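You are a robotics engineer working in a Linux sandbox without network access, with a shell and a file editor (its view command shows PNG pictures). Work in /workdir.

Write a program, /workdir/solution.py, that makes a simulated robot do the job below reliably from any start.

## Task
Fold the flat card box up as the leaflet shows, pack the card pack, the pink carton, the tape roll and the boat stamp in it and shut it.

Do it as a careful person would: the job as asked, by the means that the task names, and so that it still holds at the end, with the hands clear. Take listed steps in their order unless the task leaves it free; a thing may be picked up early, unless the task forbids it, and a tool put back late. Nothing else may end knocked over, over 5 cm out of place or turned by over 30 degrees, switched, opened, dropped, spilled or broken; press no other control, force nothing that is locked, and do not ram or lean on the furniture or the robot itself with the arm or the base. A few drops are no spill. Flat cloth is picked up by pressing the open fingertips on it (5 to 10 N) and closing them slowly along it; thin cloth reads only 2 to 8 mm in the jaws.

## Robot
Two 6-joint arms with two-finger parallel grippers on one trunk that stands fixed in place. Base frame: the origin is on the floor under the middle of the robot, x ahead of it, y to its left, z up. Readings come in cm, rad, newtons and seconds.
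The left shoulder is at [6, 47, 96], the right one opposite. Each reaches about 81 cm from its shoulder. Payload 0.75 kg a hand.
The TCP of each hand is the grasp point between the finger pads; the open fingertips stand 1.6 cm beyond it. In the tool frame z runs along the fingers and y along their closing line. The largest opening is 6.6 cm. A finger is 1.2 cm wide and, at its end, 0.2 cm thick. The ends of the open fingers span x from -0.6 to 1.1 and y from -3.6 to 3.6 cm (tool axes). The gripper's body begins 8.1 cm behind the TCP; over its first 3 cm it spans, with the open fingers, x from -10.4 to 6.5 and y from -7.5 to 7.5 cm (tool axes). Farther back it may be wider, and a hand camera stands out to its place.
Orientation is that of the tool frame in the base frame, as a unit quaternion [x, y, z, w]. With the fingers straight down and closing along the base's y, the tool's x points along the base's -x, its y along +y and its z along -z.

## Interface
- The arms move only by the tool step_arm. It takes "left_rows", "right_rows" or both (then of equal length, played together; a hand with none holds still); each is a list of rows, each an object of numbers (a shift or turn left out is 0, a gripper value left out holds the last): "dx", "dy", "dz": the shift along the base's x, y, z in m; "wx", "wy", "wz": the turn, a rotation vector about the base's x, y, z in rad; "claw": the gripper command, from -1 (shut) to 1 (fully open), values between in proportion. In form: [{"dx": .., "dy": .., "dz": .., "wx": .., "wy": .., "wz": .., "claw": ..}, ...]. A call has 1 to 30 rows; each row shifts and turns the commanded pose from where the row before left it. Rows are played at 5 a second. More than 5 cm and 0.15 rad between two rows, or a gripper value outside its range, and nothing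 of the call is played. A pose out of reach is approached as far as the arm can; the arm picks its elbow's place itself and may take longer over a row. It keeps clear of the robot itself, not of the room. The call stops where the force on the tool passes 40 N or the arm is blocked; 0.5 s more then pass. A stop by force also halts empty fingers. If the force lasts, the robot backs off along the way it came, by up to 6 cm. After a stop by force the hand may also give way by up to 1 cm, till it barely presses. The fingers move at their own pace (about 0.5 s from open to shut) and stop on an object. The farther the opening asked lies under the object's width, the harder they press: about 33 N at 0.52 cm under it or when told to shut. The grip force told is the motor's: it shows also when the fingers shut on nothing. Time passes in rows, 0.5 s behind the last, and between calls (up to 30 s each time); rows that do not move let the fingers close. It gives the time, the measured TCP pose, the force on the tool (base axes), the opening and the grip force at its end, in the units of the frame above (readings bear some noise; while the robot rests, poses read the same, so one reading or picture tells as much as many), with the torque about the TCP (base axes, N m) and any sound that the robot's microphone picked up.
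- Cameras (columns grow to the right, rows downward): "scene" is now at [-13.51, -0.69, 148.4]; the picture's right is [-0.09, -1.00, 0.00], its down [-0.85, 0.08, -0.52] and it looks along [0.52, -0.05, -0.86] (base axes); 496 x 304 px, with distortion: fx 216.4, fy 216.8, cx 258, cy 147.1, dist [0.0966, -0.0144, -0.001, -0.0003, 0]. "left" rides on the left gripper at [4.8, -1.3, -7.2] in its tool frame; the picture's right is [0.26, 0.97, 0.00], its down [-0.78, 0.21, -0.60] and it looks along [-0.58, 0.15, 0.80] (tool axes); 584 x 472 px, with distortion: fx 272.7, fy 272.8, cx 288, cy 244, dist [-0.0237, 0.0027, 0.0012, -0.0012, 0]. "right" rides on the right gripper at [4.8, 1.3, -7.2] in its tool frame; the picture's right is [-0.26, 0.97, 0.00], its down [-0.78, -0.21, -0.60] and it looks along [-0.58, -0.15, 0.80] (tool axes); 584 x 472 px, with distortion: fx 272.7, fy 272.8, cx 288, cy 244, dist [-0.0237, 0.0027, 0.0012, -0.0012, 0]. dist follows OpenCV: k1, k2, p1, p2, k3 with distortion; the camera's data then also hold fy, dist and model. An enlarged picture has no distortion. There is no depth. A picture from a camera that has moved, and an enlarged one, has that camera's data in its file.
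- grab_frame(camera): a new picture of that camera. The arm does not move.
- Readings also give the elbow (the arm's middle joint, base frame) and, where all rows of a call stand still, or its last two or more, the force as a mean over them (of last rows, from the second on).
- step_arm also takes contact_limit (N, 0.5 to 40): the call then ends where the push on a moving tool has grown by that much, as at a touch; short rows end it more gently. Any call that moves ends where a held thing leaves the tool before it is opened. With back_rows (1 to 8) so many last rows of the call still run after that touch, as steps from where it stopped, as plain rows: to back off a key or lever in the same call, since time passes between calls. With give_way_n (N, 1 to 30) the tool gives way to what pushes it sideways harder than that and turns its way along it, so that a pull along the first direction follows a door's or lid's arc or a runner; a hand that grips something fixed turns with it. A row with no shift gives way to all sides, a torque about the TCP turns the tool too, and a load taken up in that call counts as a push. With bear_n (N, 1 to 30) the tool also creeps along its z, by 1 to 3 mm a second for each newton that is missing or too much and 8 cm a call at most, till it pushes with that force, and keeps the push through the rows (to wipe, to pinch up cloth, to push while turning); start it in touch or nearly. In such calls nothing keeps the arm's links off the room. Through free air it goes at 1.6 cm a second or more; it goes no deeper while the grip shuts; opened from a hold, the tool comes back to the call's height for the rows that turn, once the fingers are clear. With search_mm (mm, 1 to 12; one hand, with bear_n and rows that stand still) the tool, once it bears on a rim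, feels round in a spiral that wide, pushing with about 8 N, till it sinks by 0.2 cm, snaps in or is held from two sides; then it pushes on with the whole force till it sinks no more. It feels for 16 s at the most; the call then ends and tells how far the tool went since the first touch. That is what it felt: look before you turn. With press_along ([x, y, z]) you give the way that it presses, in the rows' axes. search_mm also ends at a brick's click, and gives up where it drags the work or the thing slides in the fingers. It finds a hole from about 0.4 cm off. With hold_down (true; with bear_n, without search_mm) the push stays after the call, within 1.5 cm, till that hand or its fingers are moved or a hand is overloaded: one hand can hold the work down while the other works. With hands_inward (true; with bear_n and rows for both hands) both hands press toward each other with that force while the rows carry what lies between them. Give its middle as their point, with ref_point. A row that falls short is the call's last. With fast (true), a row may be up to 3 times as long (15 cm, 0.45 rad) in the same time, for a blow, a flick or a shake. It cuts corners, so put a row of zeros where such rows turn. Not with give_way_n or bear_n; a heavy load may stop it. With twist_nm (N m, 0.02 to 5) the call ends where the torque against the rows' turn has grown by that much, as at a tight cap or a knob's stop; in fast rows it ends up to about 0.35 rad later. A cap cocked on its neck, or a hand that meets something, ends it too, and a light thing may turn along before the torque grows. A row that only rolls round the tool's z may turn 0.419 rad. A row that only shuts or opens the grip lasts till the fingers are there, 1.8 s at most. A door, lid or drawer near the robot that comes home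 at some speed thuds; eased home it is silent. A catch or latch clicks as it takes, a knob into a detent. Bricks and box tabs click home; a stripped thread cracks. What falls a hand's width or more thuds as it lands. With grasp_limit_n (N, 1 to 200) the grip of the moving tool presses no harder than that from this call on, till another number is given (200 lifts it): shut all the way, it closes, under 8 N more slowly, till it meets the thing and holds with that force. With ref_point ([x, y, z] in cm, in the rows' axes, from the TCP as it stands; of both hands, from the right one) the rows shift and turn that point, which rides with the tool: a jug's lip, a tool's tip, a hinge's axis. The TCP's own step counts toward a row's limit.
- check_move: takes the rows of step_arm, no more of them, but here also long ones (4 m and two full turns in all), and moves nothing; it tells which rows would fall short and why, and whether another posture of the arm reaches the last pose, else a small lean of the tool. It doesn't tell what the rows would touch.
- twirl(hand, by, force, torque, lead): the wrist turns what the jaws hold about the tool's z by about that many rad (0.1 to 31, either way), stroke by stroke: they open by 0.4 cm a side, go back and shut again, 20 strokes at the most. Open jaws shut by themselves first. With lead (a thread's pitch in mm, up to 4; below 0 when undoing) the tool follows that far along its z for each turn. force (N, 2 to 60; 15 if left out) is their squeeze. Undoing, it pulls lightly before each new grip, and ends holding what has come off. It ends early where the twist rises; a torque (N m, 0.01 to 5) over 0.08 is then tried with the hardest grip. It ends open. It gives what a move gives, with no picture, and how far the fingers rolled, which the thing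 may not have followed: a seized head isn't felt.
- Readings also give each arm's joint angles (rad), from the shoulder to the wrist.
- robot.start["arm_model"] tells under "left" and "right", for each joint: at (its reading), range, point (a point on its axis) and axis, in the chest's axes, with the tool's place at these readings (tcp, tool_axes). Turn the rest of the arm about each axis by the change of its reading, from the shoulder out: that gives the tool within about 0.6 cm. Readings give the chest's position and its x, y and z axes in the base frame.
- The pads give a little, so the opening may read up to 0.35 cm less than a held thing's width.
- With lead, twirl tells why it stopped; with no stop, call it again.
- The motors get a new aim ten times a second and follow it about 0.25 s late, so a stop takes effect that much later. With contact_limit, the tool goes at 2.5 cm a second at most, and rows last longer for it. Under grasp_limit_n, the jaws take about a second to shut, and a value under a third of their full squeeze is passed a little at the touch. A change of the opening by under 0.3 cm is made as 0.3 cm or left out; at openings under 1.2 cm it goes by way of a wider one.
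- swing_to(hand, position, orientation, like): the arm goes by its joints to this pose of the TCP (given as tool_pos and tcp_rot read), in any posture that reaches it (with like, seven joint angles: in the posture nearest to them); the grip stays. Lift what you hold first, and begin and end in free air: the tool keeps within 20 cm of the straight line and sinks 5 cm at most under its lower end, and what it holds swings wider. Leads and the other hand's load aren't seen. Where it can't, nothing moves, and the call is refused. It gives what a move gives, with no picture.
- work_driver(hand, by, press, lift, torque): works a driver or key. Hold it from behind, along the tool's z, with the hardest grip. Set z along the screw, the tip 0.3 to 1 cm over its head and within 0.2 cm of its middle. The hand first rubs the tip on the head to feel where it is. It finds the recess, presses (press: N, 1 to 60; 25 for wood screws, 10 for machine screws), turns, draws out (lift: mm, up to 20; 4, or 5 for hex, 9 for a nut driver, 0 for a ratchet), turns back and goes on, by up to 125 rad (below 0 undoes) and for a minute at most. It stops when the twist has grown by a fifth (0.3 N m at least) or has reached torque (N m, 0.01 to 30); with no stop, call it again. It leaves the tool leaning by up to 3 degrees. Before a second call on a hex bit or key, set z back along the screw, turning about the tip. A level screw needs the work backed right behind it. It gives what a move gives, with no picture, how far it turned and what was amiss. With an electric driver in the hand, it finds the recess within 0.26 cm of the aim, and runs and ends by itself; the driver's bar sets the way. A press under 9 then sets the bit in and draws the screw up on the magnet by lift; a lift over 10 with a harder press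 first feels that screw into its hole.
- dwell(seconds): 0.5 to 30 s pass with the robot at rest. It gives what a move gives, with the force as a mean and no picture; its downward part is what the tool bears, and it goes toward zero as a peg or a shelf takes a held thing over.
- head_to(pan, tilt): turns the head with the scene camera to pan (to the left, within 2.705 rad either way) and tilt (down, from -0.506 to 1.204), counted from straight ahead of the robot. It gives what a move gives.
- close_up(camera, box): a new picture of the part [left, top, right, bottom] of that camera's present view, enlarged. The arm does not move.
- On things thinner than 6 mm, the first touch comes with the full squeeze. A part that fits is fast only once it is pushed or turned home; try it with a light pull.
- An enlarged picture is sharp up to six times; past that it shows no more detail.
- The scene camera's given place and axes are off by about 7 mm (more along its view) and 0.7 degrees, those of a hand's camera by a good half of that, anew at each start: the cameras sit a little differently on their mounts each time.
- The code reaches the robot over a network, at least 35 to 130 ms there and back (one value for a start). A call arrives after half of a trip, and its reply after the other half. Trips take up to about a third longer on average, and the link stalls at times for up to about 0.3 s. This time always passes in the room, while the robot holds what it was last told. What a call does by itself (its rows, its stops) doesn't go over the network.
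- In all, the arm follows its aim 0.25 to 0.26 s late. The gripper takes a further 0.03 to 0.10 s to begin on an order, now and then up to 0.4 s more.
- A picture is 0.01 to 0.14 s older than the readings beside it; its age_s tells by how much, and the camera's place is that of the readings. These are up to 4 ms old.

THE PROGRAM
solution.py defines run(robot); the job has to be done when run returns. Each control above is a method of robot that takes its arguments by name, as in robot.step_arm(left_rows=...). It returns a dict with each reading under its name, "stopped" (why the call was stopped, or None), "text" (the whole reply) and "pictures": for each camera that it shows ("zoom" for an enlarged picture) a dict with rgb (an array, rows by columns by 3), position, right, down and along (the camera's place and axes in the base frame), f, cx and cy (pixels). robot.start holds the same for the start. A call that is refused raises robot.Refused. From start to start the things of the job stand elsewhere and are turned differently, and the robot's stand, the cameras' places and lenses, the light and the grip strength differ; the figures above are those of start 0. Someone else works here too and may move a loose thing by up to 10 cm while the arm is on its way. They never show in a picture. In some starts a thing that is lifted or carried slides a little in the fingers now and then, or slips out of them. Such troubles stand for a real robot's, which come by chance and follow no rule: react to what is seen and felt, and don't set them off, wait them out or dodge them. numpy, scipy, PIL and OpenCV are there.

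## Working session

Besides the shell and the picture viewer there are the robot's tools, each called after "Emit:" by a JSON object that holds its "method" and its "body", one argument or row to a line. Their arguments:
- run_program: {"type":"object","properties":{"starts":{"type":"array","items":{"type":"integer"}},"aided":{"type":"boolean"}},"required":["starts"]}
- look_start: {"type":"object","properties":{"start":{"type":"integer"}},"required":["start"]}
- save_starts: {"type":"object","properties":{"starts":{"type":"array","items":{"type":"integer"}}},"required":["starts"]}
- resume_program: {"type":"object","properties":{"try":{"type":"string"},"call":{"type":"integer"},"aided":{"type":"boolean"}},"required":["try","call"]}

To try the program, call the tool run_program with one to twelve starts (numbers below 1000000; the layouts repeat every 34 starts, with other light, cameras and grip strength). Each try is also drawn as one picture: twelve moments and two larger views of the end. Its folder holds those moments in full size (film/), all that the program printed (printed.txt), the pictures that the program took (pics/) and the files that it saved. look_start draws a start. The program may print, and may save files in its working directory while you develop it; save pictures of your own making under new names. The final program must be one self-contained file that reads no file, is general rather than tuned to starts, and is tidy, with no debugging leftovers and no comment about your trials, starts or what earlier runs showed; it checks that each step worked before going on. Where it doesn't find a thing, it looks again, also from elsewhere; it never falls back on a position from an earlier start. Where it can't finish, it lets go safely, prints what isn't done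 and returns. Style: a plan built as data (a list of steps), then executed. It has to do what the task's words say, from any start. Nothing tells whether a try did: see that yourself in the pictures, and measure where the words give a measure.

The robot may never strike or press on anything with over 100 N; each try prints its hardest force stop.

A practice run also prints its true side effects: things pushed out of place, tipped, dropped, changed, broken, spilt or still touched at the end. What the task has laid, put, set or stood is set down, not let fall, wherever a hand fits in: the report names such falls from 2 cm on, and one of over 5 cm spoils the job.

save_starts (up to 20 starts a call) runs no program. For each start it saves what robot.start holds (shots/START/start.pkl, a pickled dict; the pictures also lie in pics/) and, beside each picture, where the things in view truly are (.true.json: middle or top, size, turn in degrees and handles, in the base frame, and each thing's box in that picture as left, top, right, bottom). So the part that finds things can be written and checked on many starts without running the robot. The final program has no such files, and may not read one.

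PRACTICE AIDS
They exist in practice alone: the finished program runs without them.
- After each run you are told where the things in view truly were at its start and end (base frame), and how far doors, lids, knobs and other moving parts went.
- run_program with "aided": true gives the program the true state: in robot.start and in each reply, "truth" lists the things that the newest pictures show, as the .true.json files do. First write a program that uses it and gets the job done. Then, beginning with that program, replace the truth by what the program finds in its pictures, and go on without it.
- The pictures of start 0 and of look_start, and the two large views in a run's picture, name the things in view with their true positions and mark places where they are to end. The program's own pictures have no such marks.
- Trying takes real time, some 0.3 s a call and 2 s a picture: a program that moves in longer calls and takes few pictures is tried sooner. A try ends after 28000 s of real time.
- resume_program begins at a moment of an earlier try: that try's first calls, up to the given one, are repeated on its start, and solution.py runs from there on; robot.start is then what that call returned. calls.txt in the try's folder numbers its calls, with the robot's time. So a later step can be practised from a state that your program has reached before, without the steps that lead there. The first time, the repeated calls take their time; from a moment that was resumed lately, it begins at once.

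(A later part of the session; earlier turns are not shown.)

```bash
cd /workdir; ls runs/095_start214 | head -20; cat runs/095_start214/printed.txt | head; cat runs/095_start214/log.txt | cut -c1-200 | grep -n -i -B14 -A14 "stopped\|blocked" | head -120; grep -n "Letting go" -B25 -A15 dev/*.py | head -120
```

```text
calls.txt
data.pkl
film
film.png
log.txt
pics
printed.txt
solution.py
Letting go: the right hand was stopped.
The box is folded, packed and shut.
129-  bring [38.14  5.57] -6 cost 0.51
130-   carry left 0.00 2 2
131-   confirm 0.68
132-  look 779 0.68 [38.3  5.3] -6 err [-0.4  0. ] -0 
133-   cost 0.50 [0.32 0.18 0.  ] ((-1.7, 75, -1, 20), (-3, 0, 15, 225, 0))
134-   confirm 0.63
135-  look 813 0.67 [38.1  5.3] -6 err [-0.5  0.1] 0 bw:36 lid:3 rlw:67
136-STEP crease the left lid wing 813
137-  bring [38.14  5.57] -16 cost 0.38
138-   carry left 0.00 2 2
139-   confirm 0.66
140-  look 831 0.66 [37.9  5.4] -14 err [-0.4  0.1] -0 
141-   cost 0.36 [0.16 0.2  0.  ] ((1.7, -70, 1, 3.2, 0), (-3, 0, 15, 225, 0))
142-   confirm 0.63
143:   STOP 849 stopped in row 2 (left hand): the held thing left the tool; the commanded pose is now the 
144:   STOP 853 stopped in row 2 (left hand): the held thing left the tool; the commanded pose is now the 
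145-  look 873 0.67 [38.   5.2] -15 err [-0.4  0.1] -0 bw:36 lid:2 llw:101(96)
146-STEP crease the right lid wing 873
147-   cost 0.45 [0.26 0.19 0.  ] ((-1.7, 70, -1, 3.2, 0), (-3, 0, 15, 225, 0))
148-   confirm 0.63
149:   STOP 888 stopped in row 2 (left hand): the held thing left the tool; the commanded pose is now the 
150:   STOP 896 stopped in row 3 (left hand): the held thing left the tool; the commanded pose is now the 
151-  look 914 0.69 [37.8  5.5] -13 err [-0.4  0.1] 0 bw:28 lid:19 rlw:98
152-STEP bend the lid flap 914
153-   cost 0.42 [0.21 0.2  0.07] ((3, 0, -1, -20), (-3, -2, 15, 225, 0))
154-   confirm 0.65
155-  look 949 0.69 [37.4  4.8] -12 err [-0.4  0.1] 0 bw:17(21) lid:20(15) flap:59
156-STEP draw the board with the goods nearer 949
157-   cost 0.00
158-   board 0.72 [ 56.5  -10.75  74.  ] 112
159-   board 0.72 [ 56.5  -10.75  74.  ] 112
160-   board 0.72 [ 56.5  -10.75  74.  ] 112
161-   good 953 card pack 0.97 [59.8 -5.8 74.9] 294 err [-0.6  0.2  0. ] -2
162-   board 0.72 [ 56.5  -10.75  74.  ] 112
163-   good 955 pink carton 0.92 [ 63.  -14.   74.9] 285 err [-0.7  0.4  0. ] 0
164-   board 0.73 [ 56.5  -10.75  74.  ] 112
--
201-   options [(0.77, 'left', (30, -38, 1, 0)), (0.2, 'right', (0, 20, 1, 0))] -8.654652860580192
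202-   good 1058 tape roll 0.91 [ 41.6 -13.5  74.9] 0 err [-0.3  0.1  0. ] -30
203-   good 1058 tape roll 0.46 [ 41.3 -13.3  74.9] 0 err [-0.6  0.3  0. ] -30
204-   confirm 0.61
205-  look 1083 0.65 [37.6  4.7] -11 err [-0.4  0.1] -0 
206-   board 0.84 [ 47.5 -14.5  74. ] 118
207-   good 1085 tape roll 0.86 [41.3  2.2 74.3] 0 err [-0.5  0.2 -0. ] -19
208-STEP pack the boat stamp 1085
209-   cost 0.00
210-   board 0.84 [ 47.5 -14.5  74. ] 118
211-   good 1087 boat stamp 0.96 [ 45.7 -20.7  74.9] 312 err [-0.5  0.3  0. ] 2
212-   options [(0.44, 'right', (0, 20, 1, 0))] -9.864537016281616
213-   good 1091 boat stamp 0.95 [ 45.9 -20.9  74.9] 312 err [-0.3  0.1  0. ] 2
214-   good 1091 boat stamp 0.33 [ 44.2 -21.1  74.9] 300 err [-2.  -0.1  0. ] -10
215:   STOP 1096 stopped in row 7 (right hand): the held thing left the tool; the commanded pose is now the
216:  TROUBLE the right hand was stopped
217-  look 1106 0.66 [37.6  4.7] -11 err [-0.4  0.1] -0 
218-STEP pack the boat stamp 1106
219-   cost 0.00
220-   board 0.84 [ 47.5 -14.5  74. ] 118
221-   good 1108 boat stamp 0.97 [47.9 -6.4 74.9] 21 err [-0.5  0.2  0. ] 2
222-   options [(0.75, 'left', (0, -30, 1, 0)), (0.37, 'right', (0, 20, 1, 0))] 0.8973239398969
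223-   good 1112 boat stamp 0.95 [48.1 -6.5 74.9] 21 err [-0.3  0.1  0. ] 2
224-   good 1112 boat stamp 0.47 [47.8 -6.4 74.9] 12 err [-0.6  0.2  0. ] -7
225-   confirm 0.62
226-  look 1137 0.66 [37.7  4.8] -11 err [-0.4  0.1] -0 
227-   board 0.84 [ 47.5 -14.5  74. ] 118
228-   good 1139 boat stamp 0.95 [35.8  9.3 74.3] 348 err [-0.5  0.1  0. ] -1
229-   board 0.84 [ 47.5 -14.5  74. ] 118
230-   good 1141 card pack 0.97 [34.4  4.8 74.3] 348 err [-0.5  0.1 -0. ] -1
dev/main.py-124-
dev/main.py-125-
dev/main.py-126-def bring(bot, step):
dev/main.py-127-    """Move the box to where the step can be done."""
dev/main.py-128-    for _ in range(7):
dev/main.py-129-        box, (goal, cost) = bot.box, best_stand(bot, step)
dev/main.py-130-        off = max(np.linalg.norm(goal.middle - box.middle), abs(wrapped(goal.yaw - box.yaw)) / 4)
dev/main.py-131-        if off < 0.7 or off < step.station.play and effort(bot, step, box) < max(0.6, cost + 0.2):
dev/main.py-132-            return
dev/main.py-133-        log('  bring', goal.middle[:2], round(goal.yaw), 'cost %.2f' % cost)  # dbg
dev/main.py-134-        attempt(bot, carry if max(box.angles[name] for name in SIDES) > 35 else slide, goal)
dev/main.py-135-        look(bot, [goal, box], SIDES + tuple(name for name in step.loose if "ear" in name))
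dev/main.py-136-        note_room(bot)
dev/main.py-137-
dev/main.py-138-
dev/main.py-139-def work(bot, step):
dev/main.py-140-    """An action first yields what it will cost, and then goes on to do its work."""
dev/main.py-141-    list(step.action(bot, bot.box, *step.arguments))
dev/main.py-142-
dev/main.py-143-
dev/main.py-144-def attempt(bot, action, *arguments):
dev/main.py-145-    """Do something; if it goes wrong, get the hands clear and say what happened."""
dev/main.py-146-    try:
dev/main.py-147-        action(bot, *arguments)
dev/main.py-148-    except (Trouble, bot.robot.Refused) as trouble:
dev/main.py:149:        print(f"Letting go: {trouble}.")
dev/main.py-150-        log('  TROUBLE', trouble)  # dbg
dev/main.py-151-        let_go(bot)
dev/main.py-152-        return False
dev/main.py-153-    return True
dev/main.py-154-
dev/main.py-155-
dev/main.py-156-def perform(bot, step, tries=6):
dev/main.py-157-    for _ in range(tries):
dev/main.py-158-        if step.check(bot):
dev/main.py-159-            return
dev/main.py-160-        log('STEP', step.what, bot.n)  # dbg
dev/main.py-161-        if step.station:
dev/main.py-162-            bring(bot, step)
dev/main.py-163-        attempt(bot, work, step)
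dev/main.py-164-        look(bot, [bot.box.folded(shape) for shape in step.shapes] + [bot.box] * any(step.shapes), step.loose)
```

```bash
cd /workdir; ./bf.sh; cp solution.py tmp/solution_096.py; rm -rf dev_096; cp -r dev dev_096; grep -n -i "dbg\|truth\|open(\|pickle\|start [0-9]\|trial" solution.py | head; diff tmp/solution_092.py solution.py; python3 -c "
for s in (401,403,405,406,411,413,418,420,423,427,432,438): print(s,s%34)"
```

```text
unused ['_', '__init__', 'run']
undefined []
2527 lines, longest 165
404,405c404,406
<         grey = (bright > 0.45 * light) & (warm < 0.5)
<         self.table = np.median(self.rgb[grey], 0) if grey.any() else np.full(3, light / 4)
---
>         lit = bright > 0.45 * light
>         # whatever the camera's colour cast, the table is among the coolest of what is lit
>         self.table = np.median(self.rgb[lit & (warm < np.percentile(warm[lit], 5) + 0.45)], 0)
401 27
403 29
405 31
406 32
411 3
413 5
418 10
420 12
423 15
427 19
432 24
438 30
```

```bash
cd /workdir; sed -n 392,412p solution.py
```

```text
        self.axes = Rotation.from_matrix(np.stack([picture[key] for key in ("right", "down", "along")], 1)).as_matrix()
        rgb = np.asarray(picture["rgb"], np.float32)
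        if "dist" in picture:
            K = np.array([[self.f, 0, self.centre[0]], [0, picture["fy"], self.centre[1]], [0, 0, 1]])
            plain = np.array([[self.f, 0, self.centre[0]], [0, self.f, self.centre[1]], [0, 0, 1]])
            rgb = cv2.undistort(rgb, K, np.array(picture["dist"], float), None, plain)
        self.rgb = cv2.GaussianBlur(rgb, (0, 0), 0.7)
        self.clear = np.zeros(rgb.shape[:2], np.uint8)
        self.clear[3:-3, 3:-3] = 1
        red, blue, bright = self.rgb[..., 0], self.rgb[..., 2], self.rgb.sum(2)
        light = np.percentile(bright, 90)
        warm = (red - blue) / (bright + 0.3 * light) / 0.14
        lit = bright > 0.45 * light
        # whatever the camera's colour cast, the table is among the coolest of what is lit
        self.table = np.median(self.rgb[lit & (warm < np.percentile(warm[lit], 5) + 0.45)], 0)
        self.warm = np.float32((red / self.table[0] - blue / self.table[2]) / ((bright + 0.3 * light) / self.table.sum()) / 0.34)
        self.shade = np.log(red + 0.03 * light)

    def project(self, points, pose=None):
        position, axes = pose or (self.position, self.axes)
        q = (points - position) @ axes
```

Emit:
{"method": "run_program", "body": {
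  "starts": [401,403,405,406,411,413,418,420,423,427,432,438]
}}

```text
start 401: the program ran to its end; ended at 2086 s after 1098 calls; force stops 0; side effects: none; picture: runs/096_start401/film.png
truly, at the start (base frame, cm): flat card box middle [34.4, 14.5, 74.1], turned -21.0 degrees; card pack middle [58.3, -4.7, 75.7], turned -44.0 degrees; flat card box inside top [34.5, 14.6, 74.3], turned -21.0 degrees; pink carton middle [64.4, -11.4, 75.7], turned -55.0 degrees; tape roll middle [50.9, -10.7, 75.7], turned 132.0 degrees; boat stamp middle [56.6, -17.0, 75.7], turned -38.0 degrees; flat card box front wall middle [31.3, 6.2, 74.1], turned to -0.0 degrees (shut 90.0, open 0.0); flat card box wall top middle [30.4, 3.9, 74.1], turned to -0.0 degrees (shut 90.0, open 0.0); flat card box inner wall middle [29.5, 1.6, 74.1], turned to 0.0 degrees (shut 90.0, open 0.0); flat card box right side middle [44.5, 10.6, 74.1], turned to 0.0 degrees (shut 90.0, open 0.0); flat card box left side middle [24.3, 18.3, 74.1], turned to 0.0 degrees (shut 90.0, open 0.0); flat card box right front ear middle [41.3, 2.2, 74.1], turned to -0.0 degrees (shut 90.0, open 0.0); flat card box back wall middle [37.5, 22.7, 74.1], turned to -0.0 degrees (shut 90.0, open 0.0); flat card box left front ear middle [21.1, 9.9, 74.1], turned to -0.0 degrees (shut 90.0, open 0.0); flat card box right back ear middle [47.6, 18.8, 74.1], turned to 0.0 degrees (shut 90.0, open 0.0); flat card box left back ear middle [27.4, 26.5, 74.1], turned to 0.0 degrees (shut 90.0, open 0.0)
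truly, at the end (base frame, cm): flat card box middle [34.4, 1.6, 74.1], turned -8.0 degrees; flat card box inside top [34.4, 1.7, 74.3], turned -8.0 degrees; flat card box wall top middle [33.5, -4.7, 78.5], turned to 82.4 degrees (shut 90.0, open 0.0); flat card box front wall middle [33.5, -5.0, 76.3], turned to 89.4 degrees (shut 90.0, open 0.0); flat card box back wall middle [35.3, 8.3, 76.3], turned to 87.3 degrees (shut 90.0, open 0.0); flat card box left front ear middle [27.6, -3.9, 76.3], turned to 89.5 degrees (shut 90.0, open 0.0); flat card box inner wall middle [33.6, -4.3, 76.4], turned to 96.6 degrees (shut 90.0, open 0.0); striped hand towel middle [29.0, 66.1, 75.7], its own corners [[32.5, 55.5, 74.3], [21.1, 64.1, 74.1], [29.4, 71.5, 79.1], [36.8, 68.2, 74.1]], 36% lying open; flat card box lid flap middle [33.6, -3.9, 76.4], turned to 85.1 degrees (shut 90.0, open 0.0); card box leaflet middle [63.5, 42.1, 87.3], turned -45.0 degrees; flat card box left lid wing middle [26.4, 3.1, 76.7], turned to 94.7 degrees (shut 90.0, open 0.0); flat card box lid middle [34.5, 2.3, 78.3], turned to 94.4 degrees (shut 90.0, open 0.0); flat card box left side middle [25.8, 2.7, 76.3], turned to 89.7 degrees (shut 90.0, open 0.0); flat card box right side middle [42.9, 0.4, 76.3], turned to 89.7 degrees (shut 90.0, open 0.0); flat card box right lid wing middle [42.4, 1.0, 76.7], turned to 95.6 degrees (shut 90.0, open 0.0); goods board middle [57.2, -10.5, 74.4], turned -46.0 degrees
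truly, parts that move: flat card box front wall turns from 90 (shut) to 0 (open) degrees: -0 at the start, -3.2 to 90.8 on the way, 89.4 at the end; flat card box wall top turns from 90 (shut) to 0 (open) degrees: -0 at the start, -1.2 to 98.6 on the way, 82.4 at the end; flat card box inner wall turns from 90 (shut) to 0 (open) degrees: 0 at the start, -1.4 to 108.7 on the way, 96.6 at the end; flat card box right side turns from 90 (shut) to 0 (open) degrees: 0 at the start, 0 to 161.8 on the way, 89.7 at the end; flat card box left side turns from 90 (shut) to 0 (open) degrees: 0 at the start, 0 to 161.5 on the way, 89.7 at the end; flat card box right front ear turns from 90 (shut) to 0 (open) degrees: -0 at the start, -78.9 to 172 on the way, 89.8 at the end; flat card box back wall turns from 90 (shut) to 0 (open) degrees: -0 at the start, -0.1 to 90.7 on the way, 87.3 at the end; flat card box left front ear turns from 90 (shut) to 0 (open) degrees: -0 at the start, -78.8 to 172 on the way, 89.5 at the end
The box is folded, packed and shut.

start 403: the program ran to its end; ended at 2125 s after 1091 calls; force stops 0; side effects: none; picture: runs/096_start403/film.png
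truly, at the start (base frame, cm): flat card box middle [37.4, 10.3, 74.1], turned -44.0 degrees; card pack middle [59.7, -3.5, 75.7], turned -53.0 degrees; flat card box inside top [37.5, 10.4, 74.3], turned -44.0 degrees; pink carton middle [64.6, -11.1, 75.7], turned -64.0 degrees; tape roll middle [51.5, -8.2, 75.7], turned 123.0 degrees; boat stamp middle [56.1, -15.4, 75.7], turned -47.0 degrees; flat card box left front ear middle [23.4, 11.2, 74.1], turned to -0.0 degrees (shut 90.0, open 0.0); flat card box front wall middle [31.3, 3.9, 74.1], turned to -0.0 degrees (shut 90.0, open 0.0); flat card box wall top middle [29.6, 2.1, 74.1], turned to -0.0 degrees (shut 90.0, open 0.0); flat card box inner wall middle [27.9, 0.3, 74.1], turned to 0.0 degrees (shut 90.0, open 0.0); flat card box left side middle [29.6, 17.7, 74.1], turned to 0.0 degrees (shut 90.0, open 0.0); flat card box right front ear middle [38.9, -3.7, 74.1], turned to -0.0 degrees (shut 90.0, open 0.0); flat card box left back ear middle [35.7, 24.0, 74.1], turned to 0.0 degrees (shut 90.0, open 0.0); flat card box back wall middle [43.5, 16.6, 74.1], turned to -0.0 degrees (shut 90.0, open 0.0); flat card box right side middle [45.2, 2.8, 74.1], turned to 0.0 degrees (shut 90.0, open 0.0); flat card box right back ear middle [51.3, 9.1, 74.1], turned to 0.0 degrees (shut 90.0, open 0.0)
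truly, at the end (base frame, cm): flat card box middle [35.0, 1.8, 74.1], turned -14.0 degrees; flat card box inside top [35.1, 2.0, 74.3], turned -14.0 degrees; flat card box wall top middle [33.5, -4.4, 78.5], turned to 87.5 degrees (shut 90.0, open 0.0); flat card box front wall middle [33.4, -4.7, 76.3], turned to 89.4 degrees (shut 90.0, open 0.0); striped hand towel middle [29.0, 66.1, 75.7], its own corners [[32.5, 55.5, 74.3], [21.1, 64.1, 74.1], [29.4, 71.5, 79.1], [36.8, 68.2, 74.1]], 36% lying open; flat card box back wall middle [36.6, 8.3, 76.3], turned to 88.6 degrees (shut 90.0, open 0.0); flat card box inner wall middle [33.6, -4.0, 76.4], turned to 92.9 degrees (shut 90.0, open 0.0); flat card box lid flap middle [33.7, -3.7, 76.1], turned to 83.7 degrees (shut 90.0, open 0.0); flat card box left front ear middle [27.8, -2.9, 76.3], turned to 89.5 degrees (shut 90.0, open 0.0); flat card box left lid wing middle [27.3, 4.1, 76.5], turned to 95.0 degrees (shut 90.0, open 0.0); flat card box left side middle [26.6, 3.9, 76.3], turned to 89.7 degrees (shut 90.0, open 0.0); flat card box lid middle [35.2, 2.4, 78.1], turned to 94.4 degrees (shut 90.0, open 0.0); card box leaflet middle [66.1, 43.9, 87.3], turned -44.0 degrees; flat card box right side middle [43.5, -0.3, 76.3], turned to 89.6 degrees (shut 90.0, open 0.0); flat card box right lid wing middle [42.9, 0.3, 76.5], turned to 96.3 degrees (shut 90.0, open 0.0); goods board middle [56.9, -9.8, 74.4], turned -60.0 degrees
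truly, parts that move: flat card box left front ear turns from 90 (shut) to 0 (open) degrees: -0 at the start, -78.9 to 172 on the way, 89.5 at the end; flat card box front wall turns from 90 (shut) to 0 (open) degrees: -0 at the start, -1.9 to 90.9 on the way, 89.4 at the end; flat card box wall top turns from 90 (shut) to 0 (open) degrees: -0 at the start, -1.4 to 98.6 on the way, 87.5 at the end; flat card box inner wall turns from 90 (shut) to 0 (open) degrees: 0 at the start, -1.5 to 108.7 on the way, 92.9 at the end; flat card box left side turns from 90 (shut) to 0 (open) degrees: 0 at the start, -0.1 to 161.3 on the way, 89.7 at the end; flat card box right front ear turns from 90 (shut) to 0 (open) degrees: -0 at the start, -78.8 to 172 on the way, 89.5 at the end; flat card box left back ear turns from 90 (shut) to 0 (open) degrees: 0 at the start, -78.8 to 172 on the way, 91.4 at the end; flat card box back wall turns from 90 (shut) to 0 (open) degrees: -0 at the start, -0.2 to 90.7 on the way, 88.6 at the end
The box is folded, packed and shut.

start 405: the program ran to its end; ended at 2154 s after 1160 calls; force stops 0; side effects: none; picture: runs/096_start405/film.png
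truly, at the start (base frame, cm): flat card box middle [36.8, 10.1, 74.1], turned -29.0 degrees; card pack middle [57.0, -4.0, 75.7], turned -42.0 degrees; flat card box inside top [36.8, 10.3, 74.3], turned -29.0 degrees; pink carton middle [63.2, -10.5, 75.7], turned -53.0 degrees; tape roll middle [49.8, -10.2, 75.7], turned 134.0 degrees; boat stamp middle [55.7, -16.4, 75.7], turned -36.0 degrees; flat card box front wall middle [32.4, 2.4, 74.1], turned to -0.0 degrees (shut 90.0, open 0.0); flat card box left side middle [27.3, 15.4, 74.1], turned to 0.0 degrees (shut 90.0, open 0.0); flat card box wall top middle [31.2, 0.3, 74.1], turned to -0.0 degrees (shut 90.0, open 0.0); flat card box back wall middle [41.1, 17.8, 74.1], turned to -0.0 degrees (shut 90.0, open 0.0); flat card box left front ear middle [22.9, 7.6, 74.1], turned to -0.0 degrees (shut 90.0, open 0.0); flat card box inner wall middle [30.0, -1.9, 74.1], turned to 0.0 degrees (shut 90.0, open 0.0); flat card box right side middle [46.2, 4.8, 74.1], turned to 0.0 degrees (shut 90.0, open 0.0); flat card box left back ear middle [31.7, 23.1, 74.1], turned to 0.0 degrees (shut 90.0, open 0.0); flat card box right front ear middle [41.7, -3.0, 74.1], turned to -0.0 degrees (shut 90.0, open 0.0); flat card box right back ear middle [50.5, 12.5, 74.1], turned to 0.0 degrees (shut 90.0, open 0.0)
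truly, at the end (base frame, cm): flat card box middle [35.9, 1.4, 74.1], turned -16.0 degrees; flat card box inside top [35.9, 1.6, 74.3], turned -16.0 degrees; flat card box wall top middle [34.1, -4.7, 78.5], turned to 84.1 degrees (shut 90.0, open 0.0); flat card box front wall middle [34.0, -5.0, 76.3], turned to 89.4 degrees (shut 90.0, open 0.0); flat card box inner wall middle [34.2, -4.3, 76.4], turned to 95.8 degrees (shut 90.0, open 0.0); striped hand towel middle [29.0, 66.1, 75.7], its own corners [[32.5, 55.5, 74.3], [21.1, 64.1, 74.1], [29.4, 71.5, 79.1], [36.8, 68.2, 74.1]], 36% lying open; flat card box back wall middle [37.8, 7.9, 76.3], turned to 87.3 degrees (shut 90.0, open 0.0); flat card box lid flap middle [34.4, -3.9, 76.2], turned to 83.5 degrees (shut 90.0, open 0.0); flat card box left front ear middle [28.4, -3.0, 76.3], turned to 89.5 degrees (shut 90.0, open 0.0); flat card box left lid wing middle [28.3, 4.2, 76.6], turned to 94.6 degrees (shut 90.0, open 0.0); card box leaflet middle [65.7, 39.9, 87.3], turned -48.0 degrees; flat card box left side middle [27.6, 3.8, 76.3], turned to 89.6 degrees (shut 90.0, open 0.0); flat card box lid middle [36.1, 2.1, 78.2], turned to 95.0 degrees (shut 90.0, open 0.0); flat card box right side middle [44.2, -1.0, 76.3], turned to 89.6 degrees (shut 90.0, open 0.0); goods board middle [55.4, -10.8, 74.4], turned -50.0 degrees; flat card box right lid wing middle [43.8, -0.3, 76.6], turned to 95.1 degrees (shut 90.0, open 0.0)
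truly, parts that move: flat card box front wall turns from 90 (shut) to 0 (open) degrees: -0 at the start, -1.5 to 90.9 on the way, 89.4 at the end; flat card box left side turns from 90 (shut) to 0 (open) degrees: 0 at the start, -0.1 to 161.5 on the way, 89.6 at the end; flat card box wall top turns from 90 (shut) to 0 (open) degrees: -0 at the start, -1.1 to 98.7 on the way, 84.1 at the end; flat card box back wall turns from 90 (shut) to 0 (open) degrees: -0 at the start, -0.2 to 90.6 on the way, 87.3 at the end; flat card box left front ear turns from 90 (shut) to 0 (open) degrees: -0 at the start, -78.9 to 172 on the way, 89.5 at the end; flat card box inner wall turns from 90 (shut) to 0 (open) degrees: 0 at the start, -1.3 to 109.2 on the way, 95.8 at the end; flat card box right side turns from 90 (shut) to 0 (open) degrees: 0 at the start, 0 to 161.7 on the way, 89.6 at the end; flat card box left back ear turns from 90 (shut) to 0 (open) degrees: 0 at the start, -78.8 to 172 on the way, 89.4 at the end
The box is folded, packed and shut.

start 406: the program ran to its end; ended at 2329 s after 1192 calls; force stops 0; side effects: none; picture: runs/096_start406/film.png
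truly, at the start (base frame, cm): flat card box middle [34.3, 14.6, 74.1], turned -32.0 degrees; card pack middle [56.9, -3.7, 75.7], turned -35.0 degrees; flat card box inside top [34.4, 14.8, 74.3], turned -32.0 degrees; pink carton middle [63.9, -9.3, 75.7], turned -46.0 degrees; tape roll middle [50.5, -10.8, 75.7], turned 141.0 degrees; boat stamp middle [57.2, -16.1, 75.7], turned -29.0 degrees; flat card box right front ear middle [38.8, 1.3, 74.1], turned to -0.0 degrees (shut 90.0, open 0.0); flat card box inner wall middle [27.1, 2.9, 74.1], turned to 0.0 degrees (shut 90.0, open 0.0); flat card box wall top middle [28.4, 5.0, 74.1], turned to -0.0 degrees (shut 90.0, open 0.0); flat card box left side middle [25.1, 20.3, 74.1], turned to 0.0 degrees (shut 90.0, open 0.0); flat card box back wall middle [39.0, 22.1, 74.1], turned to -0.0 degrees (shut 90.0, open 0.0); flat card box front wall middle [29.7, 7.1, 74.1], turned to -0.0 degrees (shut 90.0, open 0.0); flat card box left back ear middle [29.7, 27.7, 74.1], turned to 0.0 degrees (shut 90.0, open 0.0); flat card box left front ear middle [20.4, 12.6, 74.1], turned to -0.0 degrees (shut 90.0, open 0.0); flat card box right side middle [43.6, 9.0, 74.1], turned to 0.0 degrees (shut 90.0, open 0.0); flat card box right back ear middle [48.1, 16.4, 74.1], turned to 0.0 degrees (shut 90.0, open 0.0)
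truly, at the end (base frame, cm): flat card box middle [34.6, 1.0, 74.1], turned -20.0 degrees; flat card box inside top [34.6, 1.1, 74.3], turned -20.0 degrees; flat card box wall top middle [32.4, -5.0, 78.5], turned to 84.9 degrees (shut 90.0, open 0.0); flat card box front wall middle [32.3, -5.3, 76.3], turned to 89.4 degrees (shut 90.0, open 0.0); flat card box inner wall middle [32.5, -4.7, 76.4], turned to 95.0 degrees (shut 90.0, open 0.0); striped hand towel middle [29.0, 66.1, 75.7], its own corners [[32.5, 55.5, 74.3], [21.1, 64.1, 74.1], [29.4, 71.5, 79.1], [36.8, 68.2, 74.1]], 36% lying open; flat card box lid flap middle [32.7, -4.2, 76.1], turned to 82.7 degrees (shut 90.0, open 0.0); flat card box left front ear middle [26.8, -2.9, 76.3], turned to 89.5 degrees (shut 90.0, open 0.0); flat card box back wall middle [36.9, 7.3, 76.3], turned to 87.3 degrees (shut 90.0, open 0.0); card box leaflet middle [63.3, 42.0, 87.3], turned -49.0 degrees; flat card box left lid wing middle [27.2, 4.2, 76.5], turned to 96.3 degrees (shut 90.0, open 0.0); flat card box left side middle [26.5, 3.9, 76.3], turned to 89.7 degrees (shut 90.0, open 0.0); flat card box lid middle [34.8, 1.6, 78.1], turned to 95.7 degrees (shut 90.0, open 0.0); flat card box right side middle [42.7, -2.0, 76.3], turned to 89.7 degrees (shut 90.0, open 0.0); flat card box right lid wing middle [42.3, -1.3, 76.5], turned to 95.9 degrees (shut 90.0, open 0.0); goods board middle [55.8, -10.3, 74.4], turned -43.0 degrees
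truly, parts that move: flat card box right front ear turns from 90 (shut) to 0 (open) degrees: -0 at the start, -78.8 to 172 on the way, 89.5 at the end; flat card box inner wall turns from 90 (shut) to 0 (open) degrees: 0 at the start, -1.3 to 109.7 on the way, 95 at the end; flat card box wall top turns from 90 (shut) to 0 (open) degrees: -0 at the start, -1.1 to 98.6 on the way, 84.9 at the end; flat card box left side turns from 90 (shut) to 0 (open) degrees: 0 at the start, 0 to 161.6 on the way, 89.7 at the end; flat card box back wall turns from 90 (shut) to 0 (open) degrees: -0 at the start, -0.1 to 90.6 on the way, 87.3 at the end; flat card box front wall turns from 90 (shut) to 0 (open) degrees: -0 at the start, -2.5 to 90.8 on the way, 89.4 at the end; flat card box left back ear turns from 90 (shut) to 0 (open) degrees: 0 at the start, -78.9 to 172 on the way, 89.4 at the end; flat card box left front ear turns from 90 (shut) to 0 (open) degrees: -0 at the start, -78.8 to 172.1 on the way, 89.5 at the end
The box is folded, packed and shut.

start 411: the program ran to its end; ended at 1978 s after 1074 calls; force stops 0; side effects: none; picture: runs/096_start411/film.png
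truly, at the start (base frame, cm): flat card box middle [37.2, 11.5, 74.1], turned -45.0 degrees; card pack middle [58.1, -3.0, 75.7], turned -45.0 degrees; flat card box inside top [37.3, 11.6, 74.3], turned -45.0 degrees; pink carton middle [64.0, -9.8, 75.7], turned -56.0 degrees; tape roll middle [50.6, -8.8, 75.7], turned 131.0 degrees; boat stamp middle [56.2, -15.3, 75.7], turned -39.0 degrees; flat card box back wall middle [43.5, 17.7, 74.1], turned to -0.0 degrees (shut 90.0, open 0.0); flat card box left side middle [29.6, 19.1, 74.1], turned to 0.0 degrees (shut 90.0, open 0.0); flat card box left back ear middle [35.8, 25.3, 74.1], turned to 0.0 degrees (shut 90.0, open 0.0); flat card box front wall middle [31.0, 5.2, 74.1], turned to -0.0 degrees (shut 90.0, open 0.0); flat card box right side middle [44.9, 3.8, 74.1], turned to 0.0 degrees (shut 90.0, open 0.0); flat card box lid middle [49.3, 23.6, 74.1], turned to -0.0 degrees (shut 90.0, open 0.0); flat card box right back ear middle [51.0, 10.0, 74.1], turned to 0.0 degrees (shut 90.0, open 0.0); flat card box wall top middle [29.2, 3.5, 74.1], turned to -0.0 degrees (shut 90.0, open 0.0); flat card box left front ear middle [23.2, 12.7, 74.1], turned to -0.0 degrees (shut 90.0, open 0.0); flat card box left lid wing middle [42.6, 30.7, 74.1], turned to 0.0 degrees (shut 90.0, open 0.0)
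truly, at the end (base frame, cm): flat card box middle [33.6, 0.3, 74.1], turned -13.0 degrees; flat card box inside top [33.6, 0.5, 74.3], turned -13.0 degrees; flat card box wall top middle [32.2, -5.9, 78.5], turned to 84.5 degrees (shut 90.0, open 0.0); flat card box front wall middle [32.1, -6.2, 76.3], turned to 89.3 degrees (shut 90.0, open 0.0); flat card box inner wall middle [32.3, -5.5, 76.4], turned to 94.6 degrees (shut 90.0, open 0.0); flat card box lid flap middle [32.4, -5.1, 76.2], turned to 84.3 degrees (shut 90.0, open 0.0); flat card box left front ear middle [26.4, -4.6, 76.3], turned to 89.5 degrees (shut 90.0, open 0.0); striped hand towel middle [29.0, 66.1, 75.7], its own corners [[32.5, 55.5, 74.3], [21.1, 64.1, 74.1], [29.4, 71.5, 79.1], [36.8, 68.2, 74.1]], 36% lying open; flat card box back wall middle [35.1, 6.9, 76.3], turned to 87.3 degrees (shut 90.0, open 0.0); card box leaflet middle [63.6, 41.8, 87.3], turned -51.0 degrees; flat card box lid middle [33.7, 1.0, 78.2], turned to 95.3 degrees (shut 90.0, open 0.0); flat card box left lid wing middle [25.8, 2.6, 76.6], turned to 94.6 degrees (shut 90.0, open 0.0); flat card box right side middle [42.0, -1.6, 76.3], turned to 91.4 degrees (shut 90.0, open 0.0); flat card box right lid wing middle [41.6, -0.9, 76.6], turned to 94.7 degrees (shut 90.0, open 0.0); flat card box left side middle [25.1, 2.2, 76.3], turned to 89.7 degrees (shut 90.0, open 0.0); goods board middle [56.9, -9.3, 74.4], turned -47.0 degrees
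truly, parts that move: flat card box back wall turns from 90 (shut) to 0 (open) degrees: -0 at the start, -0.5 to 90.6 on the way, 87.3 at the end; flat card box left side turns from 90 (shut) to 0 (open) degrees: 0 at the start, -0.1 to 161 on the way, 89.7 at the end; flat card box left back ear turns from 90 (shut) to 0 (open) degrees: 0 at the start, -78.6 to 172 on the way, 89.4 at the end; flat card box front wall turns from 90 (shut) to 0 (open) degrees: -0 at the start, -4.2 to 91.1 on the way, 89.3 at the end; flat card box right side turns from 90 (shut) to 0 (open) degrees: 0 at the start, 0 to 161.6 on the way, 91.4 at the end; flat card box lid turns from 90 (shut) to 0 (open) degrees: -0 at the start, -9.8 to 95.8 on the way, 95.3 at the end; flat card box right back ear turns from 90 (shut) to 0 (open) degrees: 0 at the start, -78.9 to 172 on the way, 89.4 at the end; flat card box wall top turns from 90 (shut) to 0 (open) degrees: -0 at the start, -3.1 to 98.7 on the way, 84.5 at the end
The box is folded, packed and shut.

start 413: the program ran to its end; ended at 2074 s after 1083 calls; force stops 0; side effects: none; picture: runs/096_start413/film.png
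truly, at the start (base frame, cm): flat card box middle [37.8, 10.8, 74.1], turned -38.0 degrees; card pack middle [57.1, -4.1, 75.7], turned -25.0 degrees; flat card box inside top [37.9, 10.9, 74.3], turned -38.0 degrees; pink carton middle [65.0, -8.5, 75.7], turned -36.0 degrees; tape roll middle [52.1, -12.2, 75.7], turned 151.0 degrees; boat stamp middle [59.5, -16.3, 75.7], turned -19.0 degrees; flat card box left front ear middle [23.7, 10.3, 74.1], turned to -0.0 degrees (shut 90.0, open 0.0); flat card box front wall middle [32.4, 3.8, 74.1], turned to -0.0 degrees (shut 90.0, open 0.0); flat card box wall top middle [30.8, 1.9, 74.1], turned to -0.0 degrees (shut 90.0, open 0.0); flat card box left side middle [29.2, 17.4, 74.1], turned to 0.0 degrees (shut 90.0, open 0.0); flat card box inner wall middle [29.3, -0.1, 74.1], turned to 0.0 degrees (shut 90.0, open 0.0); flat card box right front ear middle [40.8, -2.9, 74.1], turned to -0.0 degrees (shut 90.0, open 0.0); flat card box left back ear middle [34.6, 24.3, 74.1], turned to 0.0 degrees (shut 90.0, open 0.0); flat card box back wall middle [43.2, 17.8, 74.1], turned to -0.0 degrees (shut 90.0, open 0.0); flat card box right side middle [46.3, 4.2, 74.1], turned to 0.0 degrees (shut 90.0, open 0.0); flat card box right back ear middle [51.7, 11.1, 74.1], turned to 0.0 degrees (shut 90.0, open 0.0)
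truly, at the end (base frame, cm): flat card box middle [34.6, 1.4, 74.1], turned -15.0 degrees; flat card box inside top [34.7, 1.5, 74.3], turned -15.0 degrees; flat card box wall top middle [33.0, -4.8, 78.5], turned to 85.5 degrees (shut 90.0, open 0.0); flat card box front wall middle [32.9, -5.1, 76.3], turned to 89.4 degrees (shut 90.0, open 0.0); flat card box inner wall middle [33.1, -4.5, 76.4], turned to 94.9 degrees (shut 90.0, open 0.0); striped hand towel middle [29.0, 66.1, 75.7], its own corners [[32.5, 55.5, 74.3], [21.1, 64.1, 74.1], [29.4, 71.5, 79.1], [36.8, 68.2, 74.1]], 36% lying open; flat card box lid flap middle [33.2, -4.0, 76.1], turned to 82.2 degrees (shut 90.0, open 0.0); flat card box back wall middle [36.4, 7.9, 76.3], turned to 87.4 degrees (shut 90.0, open 0.0); flat card box left front ear middle [27.3, -3.2, 76.3], turned to 89.6 degrees (shut 90.0, open 0.0); card box leaflet middle [65.5, 38.2, 87.3], turned -44.0 degrees; flat card box left lid wing middle [27.0, 3.9, 76.5], turned to 95.4 degrees (shut 90.0, open 0.0); flat card box left side middle [26.3, 3.6, 76.3], turned to 89.7 degrees (shut 90.0, open 0.0); flat card box lid middle [34.8, 2.0, 78.1], turned to 95.6 degrees (shut 90.0, open 0.0); flat card box right side middle [43.0, -0.9, 76.3], turned to 89.8 degrees (shut 90.0, open 0.0); flat card box right lid wing middle [42.5, -0.2, 76.5], turned to 96.1 degrees (shut 90.0, open 0.0); goods board middle [57.6, -10.7, 74.4], turned -29.0 degrees
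truly, parts that move: flat card box left front ear turns from 90 (shut) to 0 (open) degrees: -0 at the start, -78.8 to 172.1 on the way, 89.6 at the end; flat card box front wall turns from 90 (shut) to 0 (open) degrees: -0 at the start, -2.2 to 90.6 on the way, 89.4 at the end; flat card box wall top turns from 90 (shut) to 0 (open) degrees: -0 at the start, -1.1 to 98 on the way, 85.5 at the end; flat card box left side turns from 90 (shut) to 0 (open) degrees: 0 at the start, -0.1 to 161.4 on the way, 89.7 at the end; flat card box inner wall turns from 90 (shut) to 0 (open) degrees: 0 at the start, -1.3 to 109 on the way, 94.9 at the end; flat card box right front ear turns from 90 (shut) to 0 (open) degrees: -0 at the start, -78.9 to 172 on the way, 89.5 at the end; flat card box left back ear turns from 90 (shut) to 0 (open) degrees: 0 at the start, -78.9 to 172 on the way, 89.7 at the end; flat card box back wall turns from 90 (shut) to 0 (open) degrees: -0 at the start, -0.8 to 90.7 on the way, 87.4 at the end
The box is folded, packed and shut.

start 418: the program ran to its end; ended at 2304 s after 1215 calls; force stops 0; side effects: none; picture: runs/096_start418/film.png
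truly, at the start (base frame, cm): flat card box middle [29.2, 25.7, 74.1], turned -50.0 degrees; card pack middle [51.8, 7.4, 75.7], turned -57.0 degrees; flat card box inside top [29.3, 25.8, 74.3], turned -50.0 degrees; pink carton middle [56.2, -0.4, 75.7], turned -68.0 degrees; tape roll middle [43.2, 3.2, 75.7], turned 119.0 degrees; boat stamp middle [47.4, -4.2, 75.7], turned -51.0 degrees; flat card box right back ear middle [42.8, 23.1, 74.1], turned to 0.0 degrees (shut 90.0, open 0.0); flat card box back wall middle [35.9, 31.3, 74.1], turned to -0.0 degrees (shut 90.0, open 0.0); goods board middle [49.1, 1.9, 74.4], turned -61.0 degrees; flat card box right lid wing middle [48.8, 29.4, 74.1], turned to 0.0 degrees (shut 90.0, open 0.0); flat card box right side middle [36.2, 17.4, 74.1], turned to 0.0 degrees (shut 90.0, open 0.0); flat card box lid middle [42.3, 36.7, 74.1], turned to -0.0 degrees (shut 90.0, open 0.0); flat card box right front ear middle [29.2, 11.6, 74.1], turned to -0.0 degrees (shut 90.0, open 0.0); flat card box lid flap middle [48.3, 41.8, 74.1], turned to 0.0 degrees (shut 90.0, open 0.0); flat card box left back ear middle [28.9, 39.5, 74.1], turned to 0.0 degrees (shut 90.0, open 0.0); flat card box front wall middle [22.4, 20.0, 74.1], turned to -0.0 degrees (shut 90.0, open 0.0)
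truly, at the end (base frame, cm): flat card box middle [43.3, 24.0, 74.1], turned -14.0 degrees; flat card box inside top [43.3, 24.2, 74.3], turned -14.0 degrees; flat card box left back ear middle [38.8, 31.6, 76.3], turned to 89.3 degrees (shut 90.0, open 0.0); flat card box left lid wing middle [35.6, 26.4, 76.5], turned to 94.9 degrees (shut 90.0, open 0.0); flat card box left side middle [34.9, 26.1, 76.3], turned to 89.7 degrees (shut 90.0, open 0.0); flat card box lid middle [43.4, 24.7, 78.1], turned to 95.7 degrees (shut 90.0, open 0.0); flat card box back wall middle [44.9, 30.6, 76.3], turned to 87.3 degrees (shut 90.0, open 0.0); flat card box wall top middle [41.8, 17.8, 78.5], turned to 82.6 degrees (shut 90.0, open 0.0); flat card box inner wall middle [41.8, 18.2, 76.4], turned to 96.4 degrees (shut 90.0, open 0.0); flat card box lid flap middle [42.0, 18.6, 76.1], turned to 83.8 degrees (shut 90.0, open 0.0); flat card box front wall middle [41.7, 17.5, 76.3], turned to 89.4 degrees (shut 90.0, open 0.0); flat card box right lid wing middle [51.2, 22.6, 76.5], turned to 95.3 degrees (shut 90.0, open 0.0); flat card box right side middle [51.7, 21.9, 76.3], turned to 89.8 degrees (shut 90.0, open 0.0); card box leaflet middle [56.5, 57.4, 87.3], turned -55.0 degrees
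truly, parts that move: flat card box right back ear turns from 90 (shut) to 0 (open) degrees: 0 at the start, -78.7 to 172 on the way, 89.3 at the end; flat card box back wall turns from 90 (shut) to 0 (open) degrees: -0 at the start, -0.2 to 90.7 on the way, 87.3 at the end; flat card box right lid wing turns from 90 (shut) to 0 (open) degrees: 0 at the start, 0 to 172 on the way, 95.3 at the end; flat card box right side turns from 90 (shut) to 0 (open) degrees: 0 at the start, 0 to 160.9 on the way, 89.8 at the end; flat card box lid turns from 90 (shut) to 0 (open) degrees: -0 at the start, -4.8 to 95.8 on the way, 95.7 at the end; flat card box right front ear turns from 90 (shut) to 0 (open) degrees: -0 at the start, -72.4 to 172 on the way, 89.5 at the end; flat card box lid flap turns from 90 (shut) to 0 (open) degrees: 0 at the start, -15.2 to 119.3 on the way, 83.8 at the end; flat card box left back ear turns from 90 (shut) to 0 (open) degrees: 0 at the start, -78.9 to 172.1 on the way, 89.3 at the end
The box is folded, packed and shut.

start 420: the program ran to its end; ended at 2239 s after 1176 calls; force stops 0; side effects: none; picture: runs/096_start420/film.png
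truly, at the start (base frame, cm): flat card box middle [36.7, 11.8, 74.1], turned -21.0 degrees; card pack middle [57.0, -3.8, 75.7], turned -40.0 degrees; flat card box inside top [36.7, 12.0, 74.3], turned -21.0 degrees; pink carton middle [63.5, -10.1, 75.7], turned -51.0 degrees; tape roll middle [50.0, -10.3, 75.7], turned 136.0 degrees; boat stamp middle [56.1, -16.2, 75.7], turned -34.0 degrees; flat card box inner wall middle [31.7, -1.0, 74.1], turned to 0.0 degrees (shut 90.0, open 0.0); flat card box wall top middle [32.6, 1.3, 74.1], turned to -0.0 degrees (shut 90.0, open 0.0); flat card box left side middle [26.6, 15.8, 74.1], turned to 0.0 degrees (shut 90.0, open 0.0); flat card box right front ear middle [43.5, -0.5, 74.1], turned to -0.0 degrees (shut 90.0, open 0.0); flat card box front wall middle [33.5, 3.6, 74.1], turned to -0.0 degrees (shut 90.0, open 0.0); flat card box left back ear middle [29.8, 23.9, 74.1], turned to 0.0 degrees (shut 90.0, open 0.0); flat card box back wall middle [39.9, 20.1, 74.1], turned to -0.0 degrees (shut 90.0, open 0.0); flat card box left front ear middle [23.3, 7.3, 74.1], turned to -0.0 degrees (shut 90.0, open 0.0); flat card box right side middle [46.8, 7.9, 74.1], turned to 0.0 degrees (shut 90.0, open 0.0); flat card box left lid wing middle [33.8, 31.6, 74.1], turned to 0.0 degrees (shut 90.0, open 0.0)
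truly, at the end (base frame, cm): flat card box middle [35.3, 1.2, 74.1], turned -15.0 degrees; flat card box inside top [35.3, 1.3, 74.3], turned -15.0 degrees; flat card box wall top middle [33.6, -5.0, 78.5], turned to 83.0 degrees (shut 90.0, open 0.0); flat card box front wall middle [33.5, -5.3, 76.3], turned to 89.4 degrees (shut 90.0, open 0.0); flat card box inner wall middle [33.7, -4.6, 76.4], turned to 96.0 degrees (shut 90.0, open 0.0); striped hand towel middle [29.0, 66.1, 75.7], its own corners [[32.5, 55.5, 74.3], [21.1, 64.1, 74.1], [29.4, 71.5, 79.1], [36.8, 68.2, 74.1]], 36% lying open; flat card box lid flap middle [33.8, -4.2, 76.1], turned to 83.8 degrees (shut 90.0, open 0.0); flat card box left front ear middle [27.9, -3.4, 76.3], turned to 89.5 degrees (shut 90.0, open 0.0); flat card box back wall middle [37.1, 7.7, 76.3], turned to 87.3 degrees (shut 90.0, open 0.0); flat card box left lid wing middle [27.7, 3.8, 76.5], turned to 95.3 degrees (shut 90.0, open 0.0); flat card box left side middle [26.9, 3.4, 76.3], turned to 89.7 degrees (shut 90.0, open 0.0); card box leaflet middle [65.6, 44.1, 87.3], turned -43.0 degrees; flat card box lid middle [35.5, 1.8, 78.1], turned to 95.7 degrees (shut 90.0, open 0.0); flat card box right side middle [43.6, -1.1, 76.3], turned to 89.7 degrees (shut 90.0, open 0.0); flat card box right lid wing middle [43.2, -0.4, 76.5], turned to 95.3 degrees (shut 90.0, open 0.0); goods board middle [55.5, -10.7, 74.4], turned -47.0 degrees
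truly, parts that move: flat card box inner wall turns from 90 (shut) to 0 (open) degrees: 0 at the start, -1.4 to 109.3 on the way, 96 at the end; flat card box wall top turns from 90 (shut) to 0 (open) degrees: -0 at the start, -1.3 to 98.2 on the way, 83 at the end; flat card box left side turns from 90 (shut) to 0 (open) degrees: 0 at the start, -0.1 to 161.3 on the way, 89.7 at the end; flat card box right front ear turns from 90 (shut) to 0 (open) degrees: -0 at the start, -78.9 to 172 on the way, 89.5 at the end; flat card box front wall turns from 90 (shut) to 0 (open) degrees: -0 at the start, -0.8 to 90.8 on the way, 89.4 at the end; flat card box left back ear turns from 90 (shut) to 0 (open) degrees: 0 at the start, -78.9 to 172 on the way, 89.6 at the end; flat card box back wall turns from 90 (shut) to 0 (open) degrees: -0 at the start, -0.3 to 90.6 on the way, 87.3 at the end; flat card box left front ear turns from 90 (shut) to 0 (open) degrees: -0 at the start, -78.9 to 172.1 on the way, 89.5 at the end
The box is folded, packed and shut.

start 423: the program ran to its end; ended at 2124 s after 1116 calls; force stops 0; side effects: none; picture: runs/096_start423/film.png
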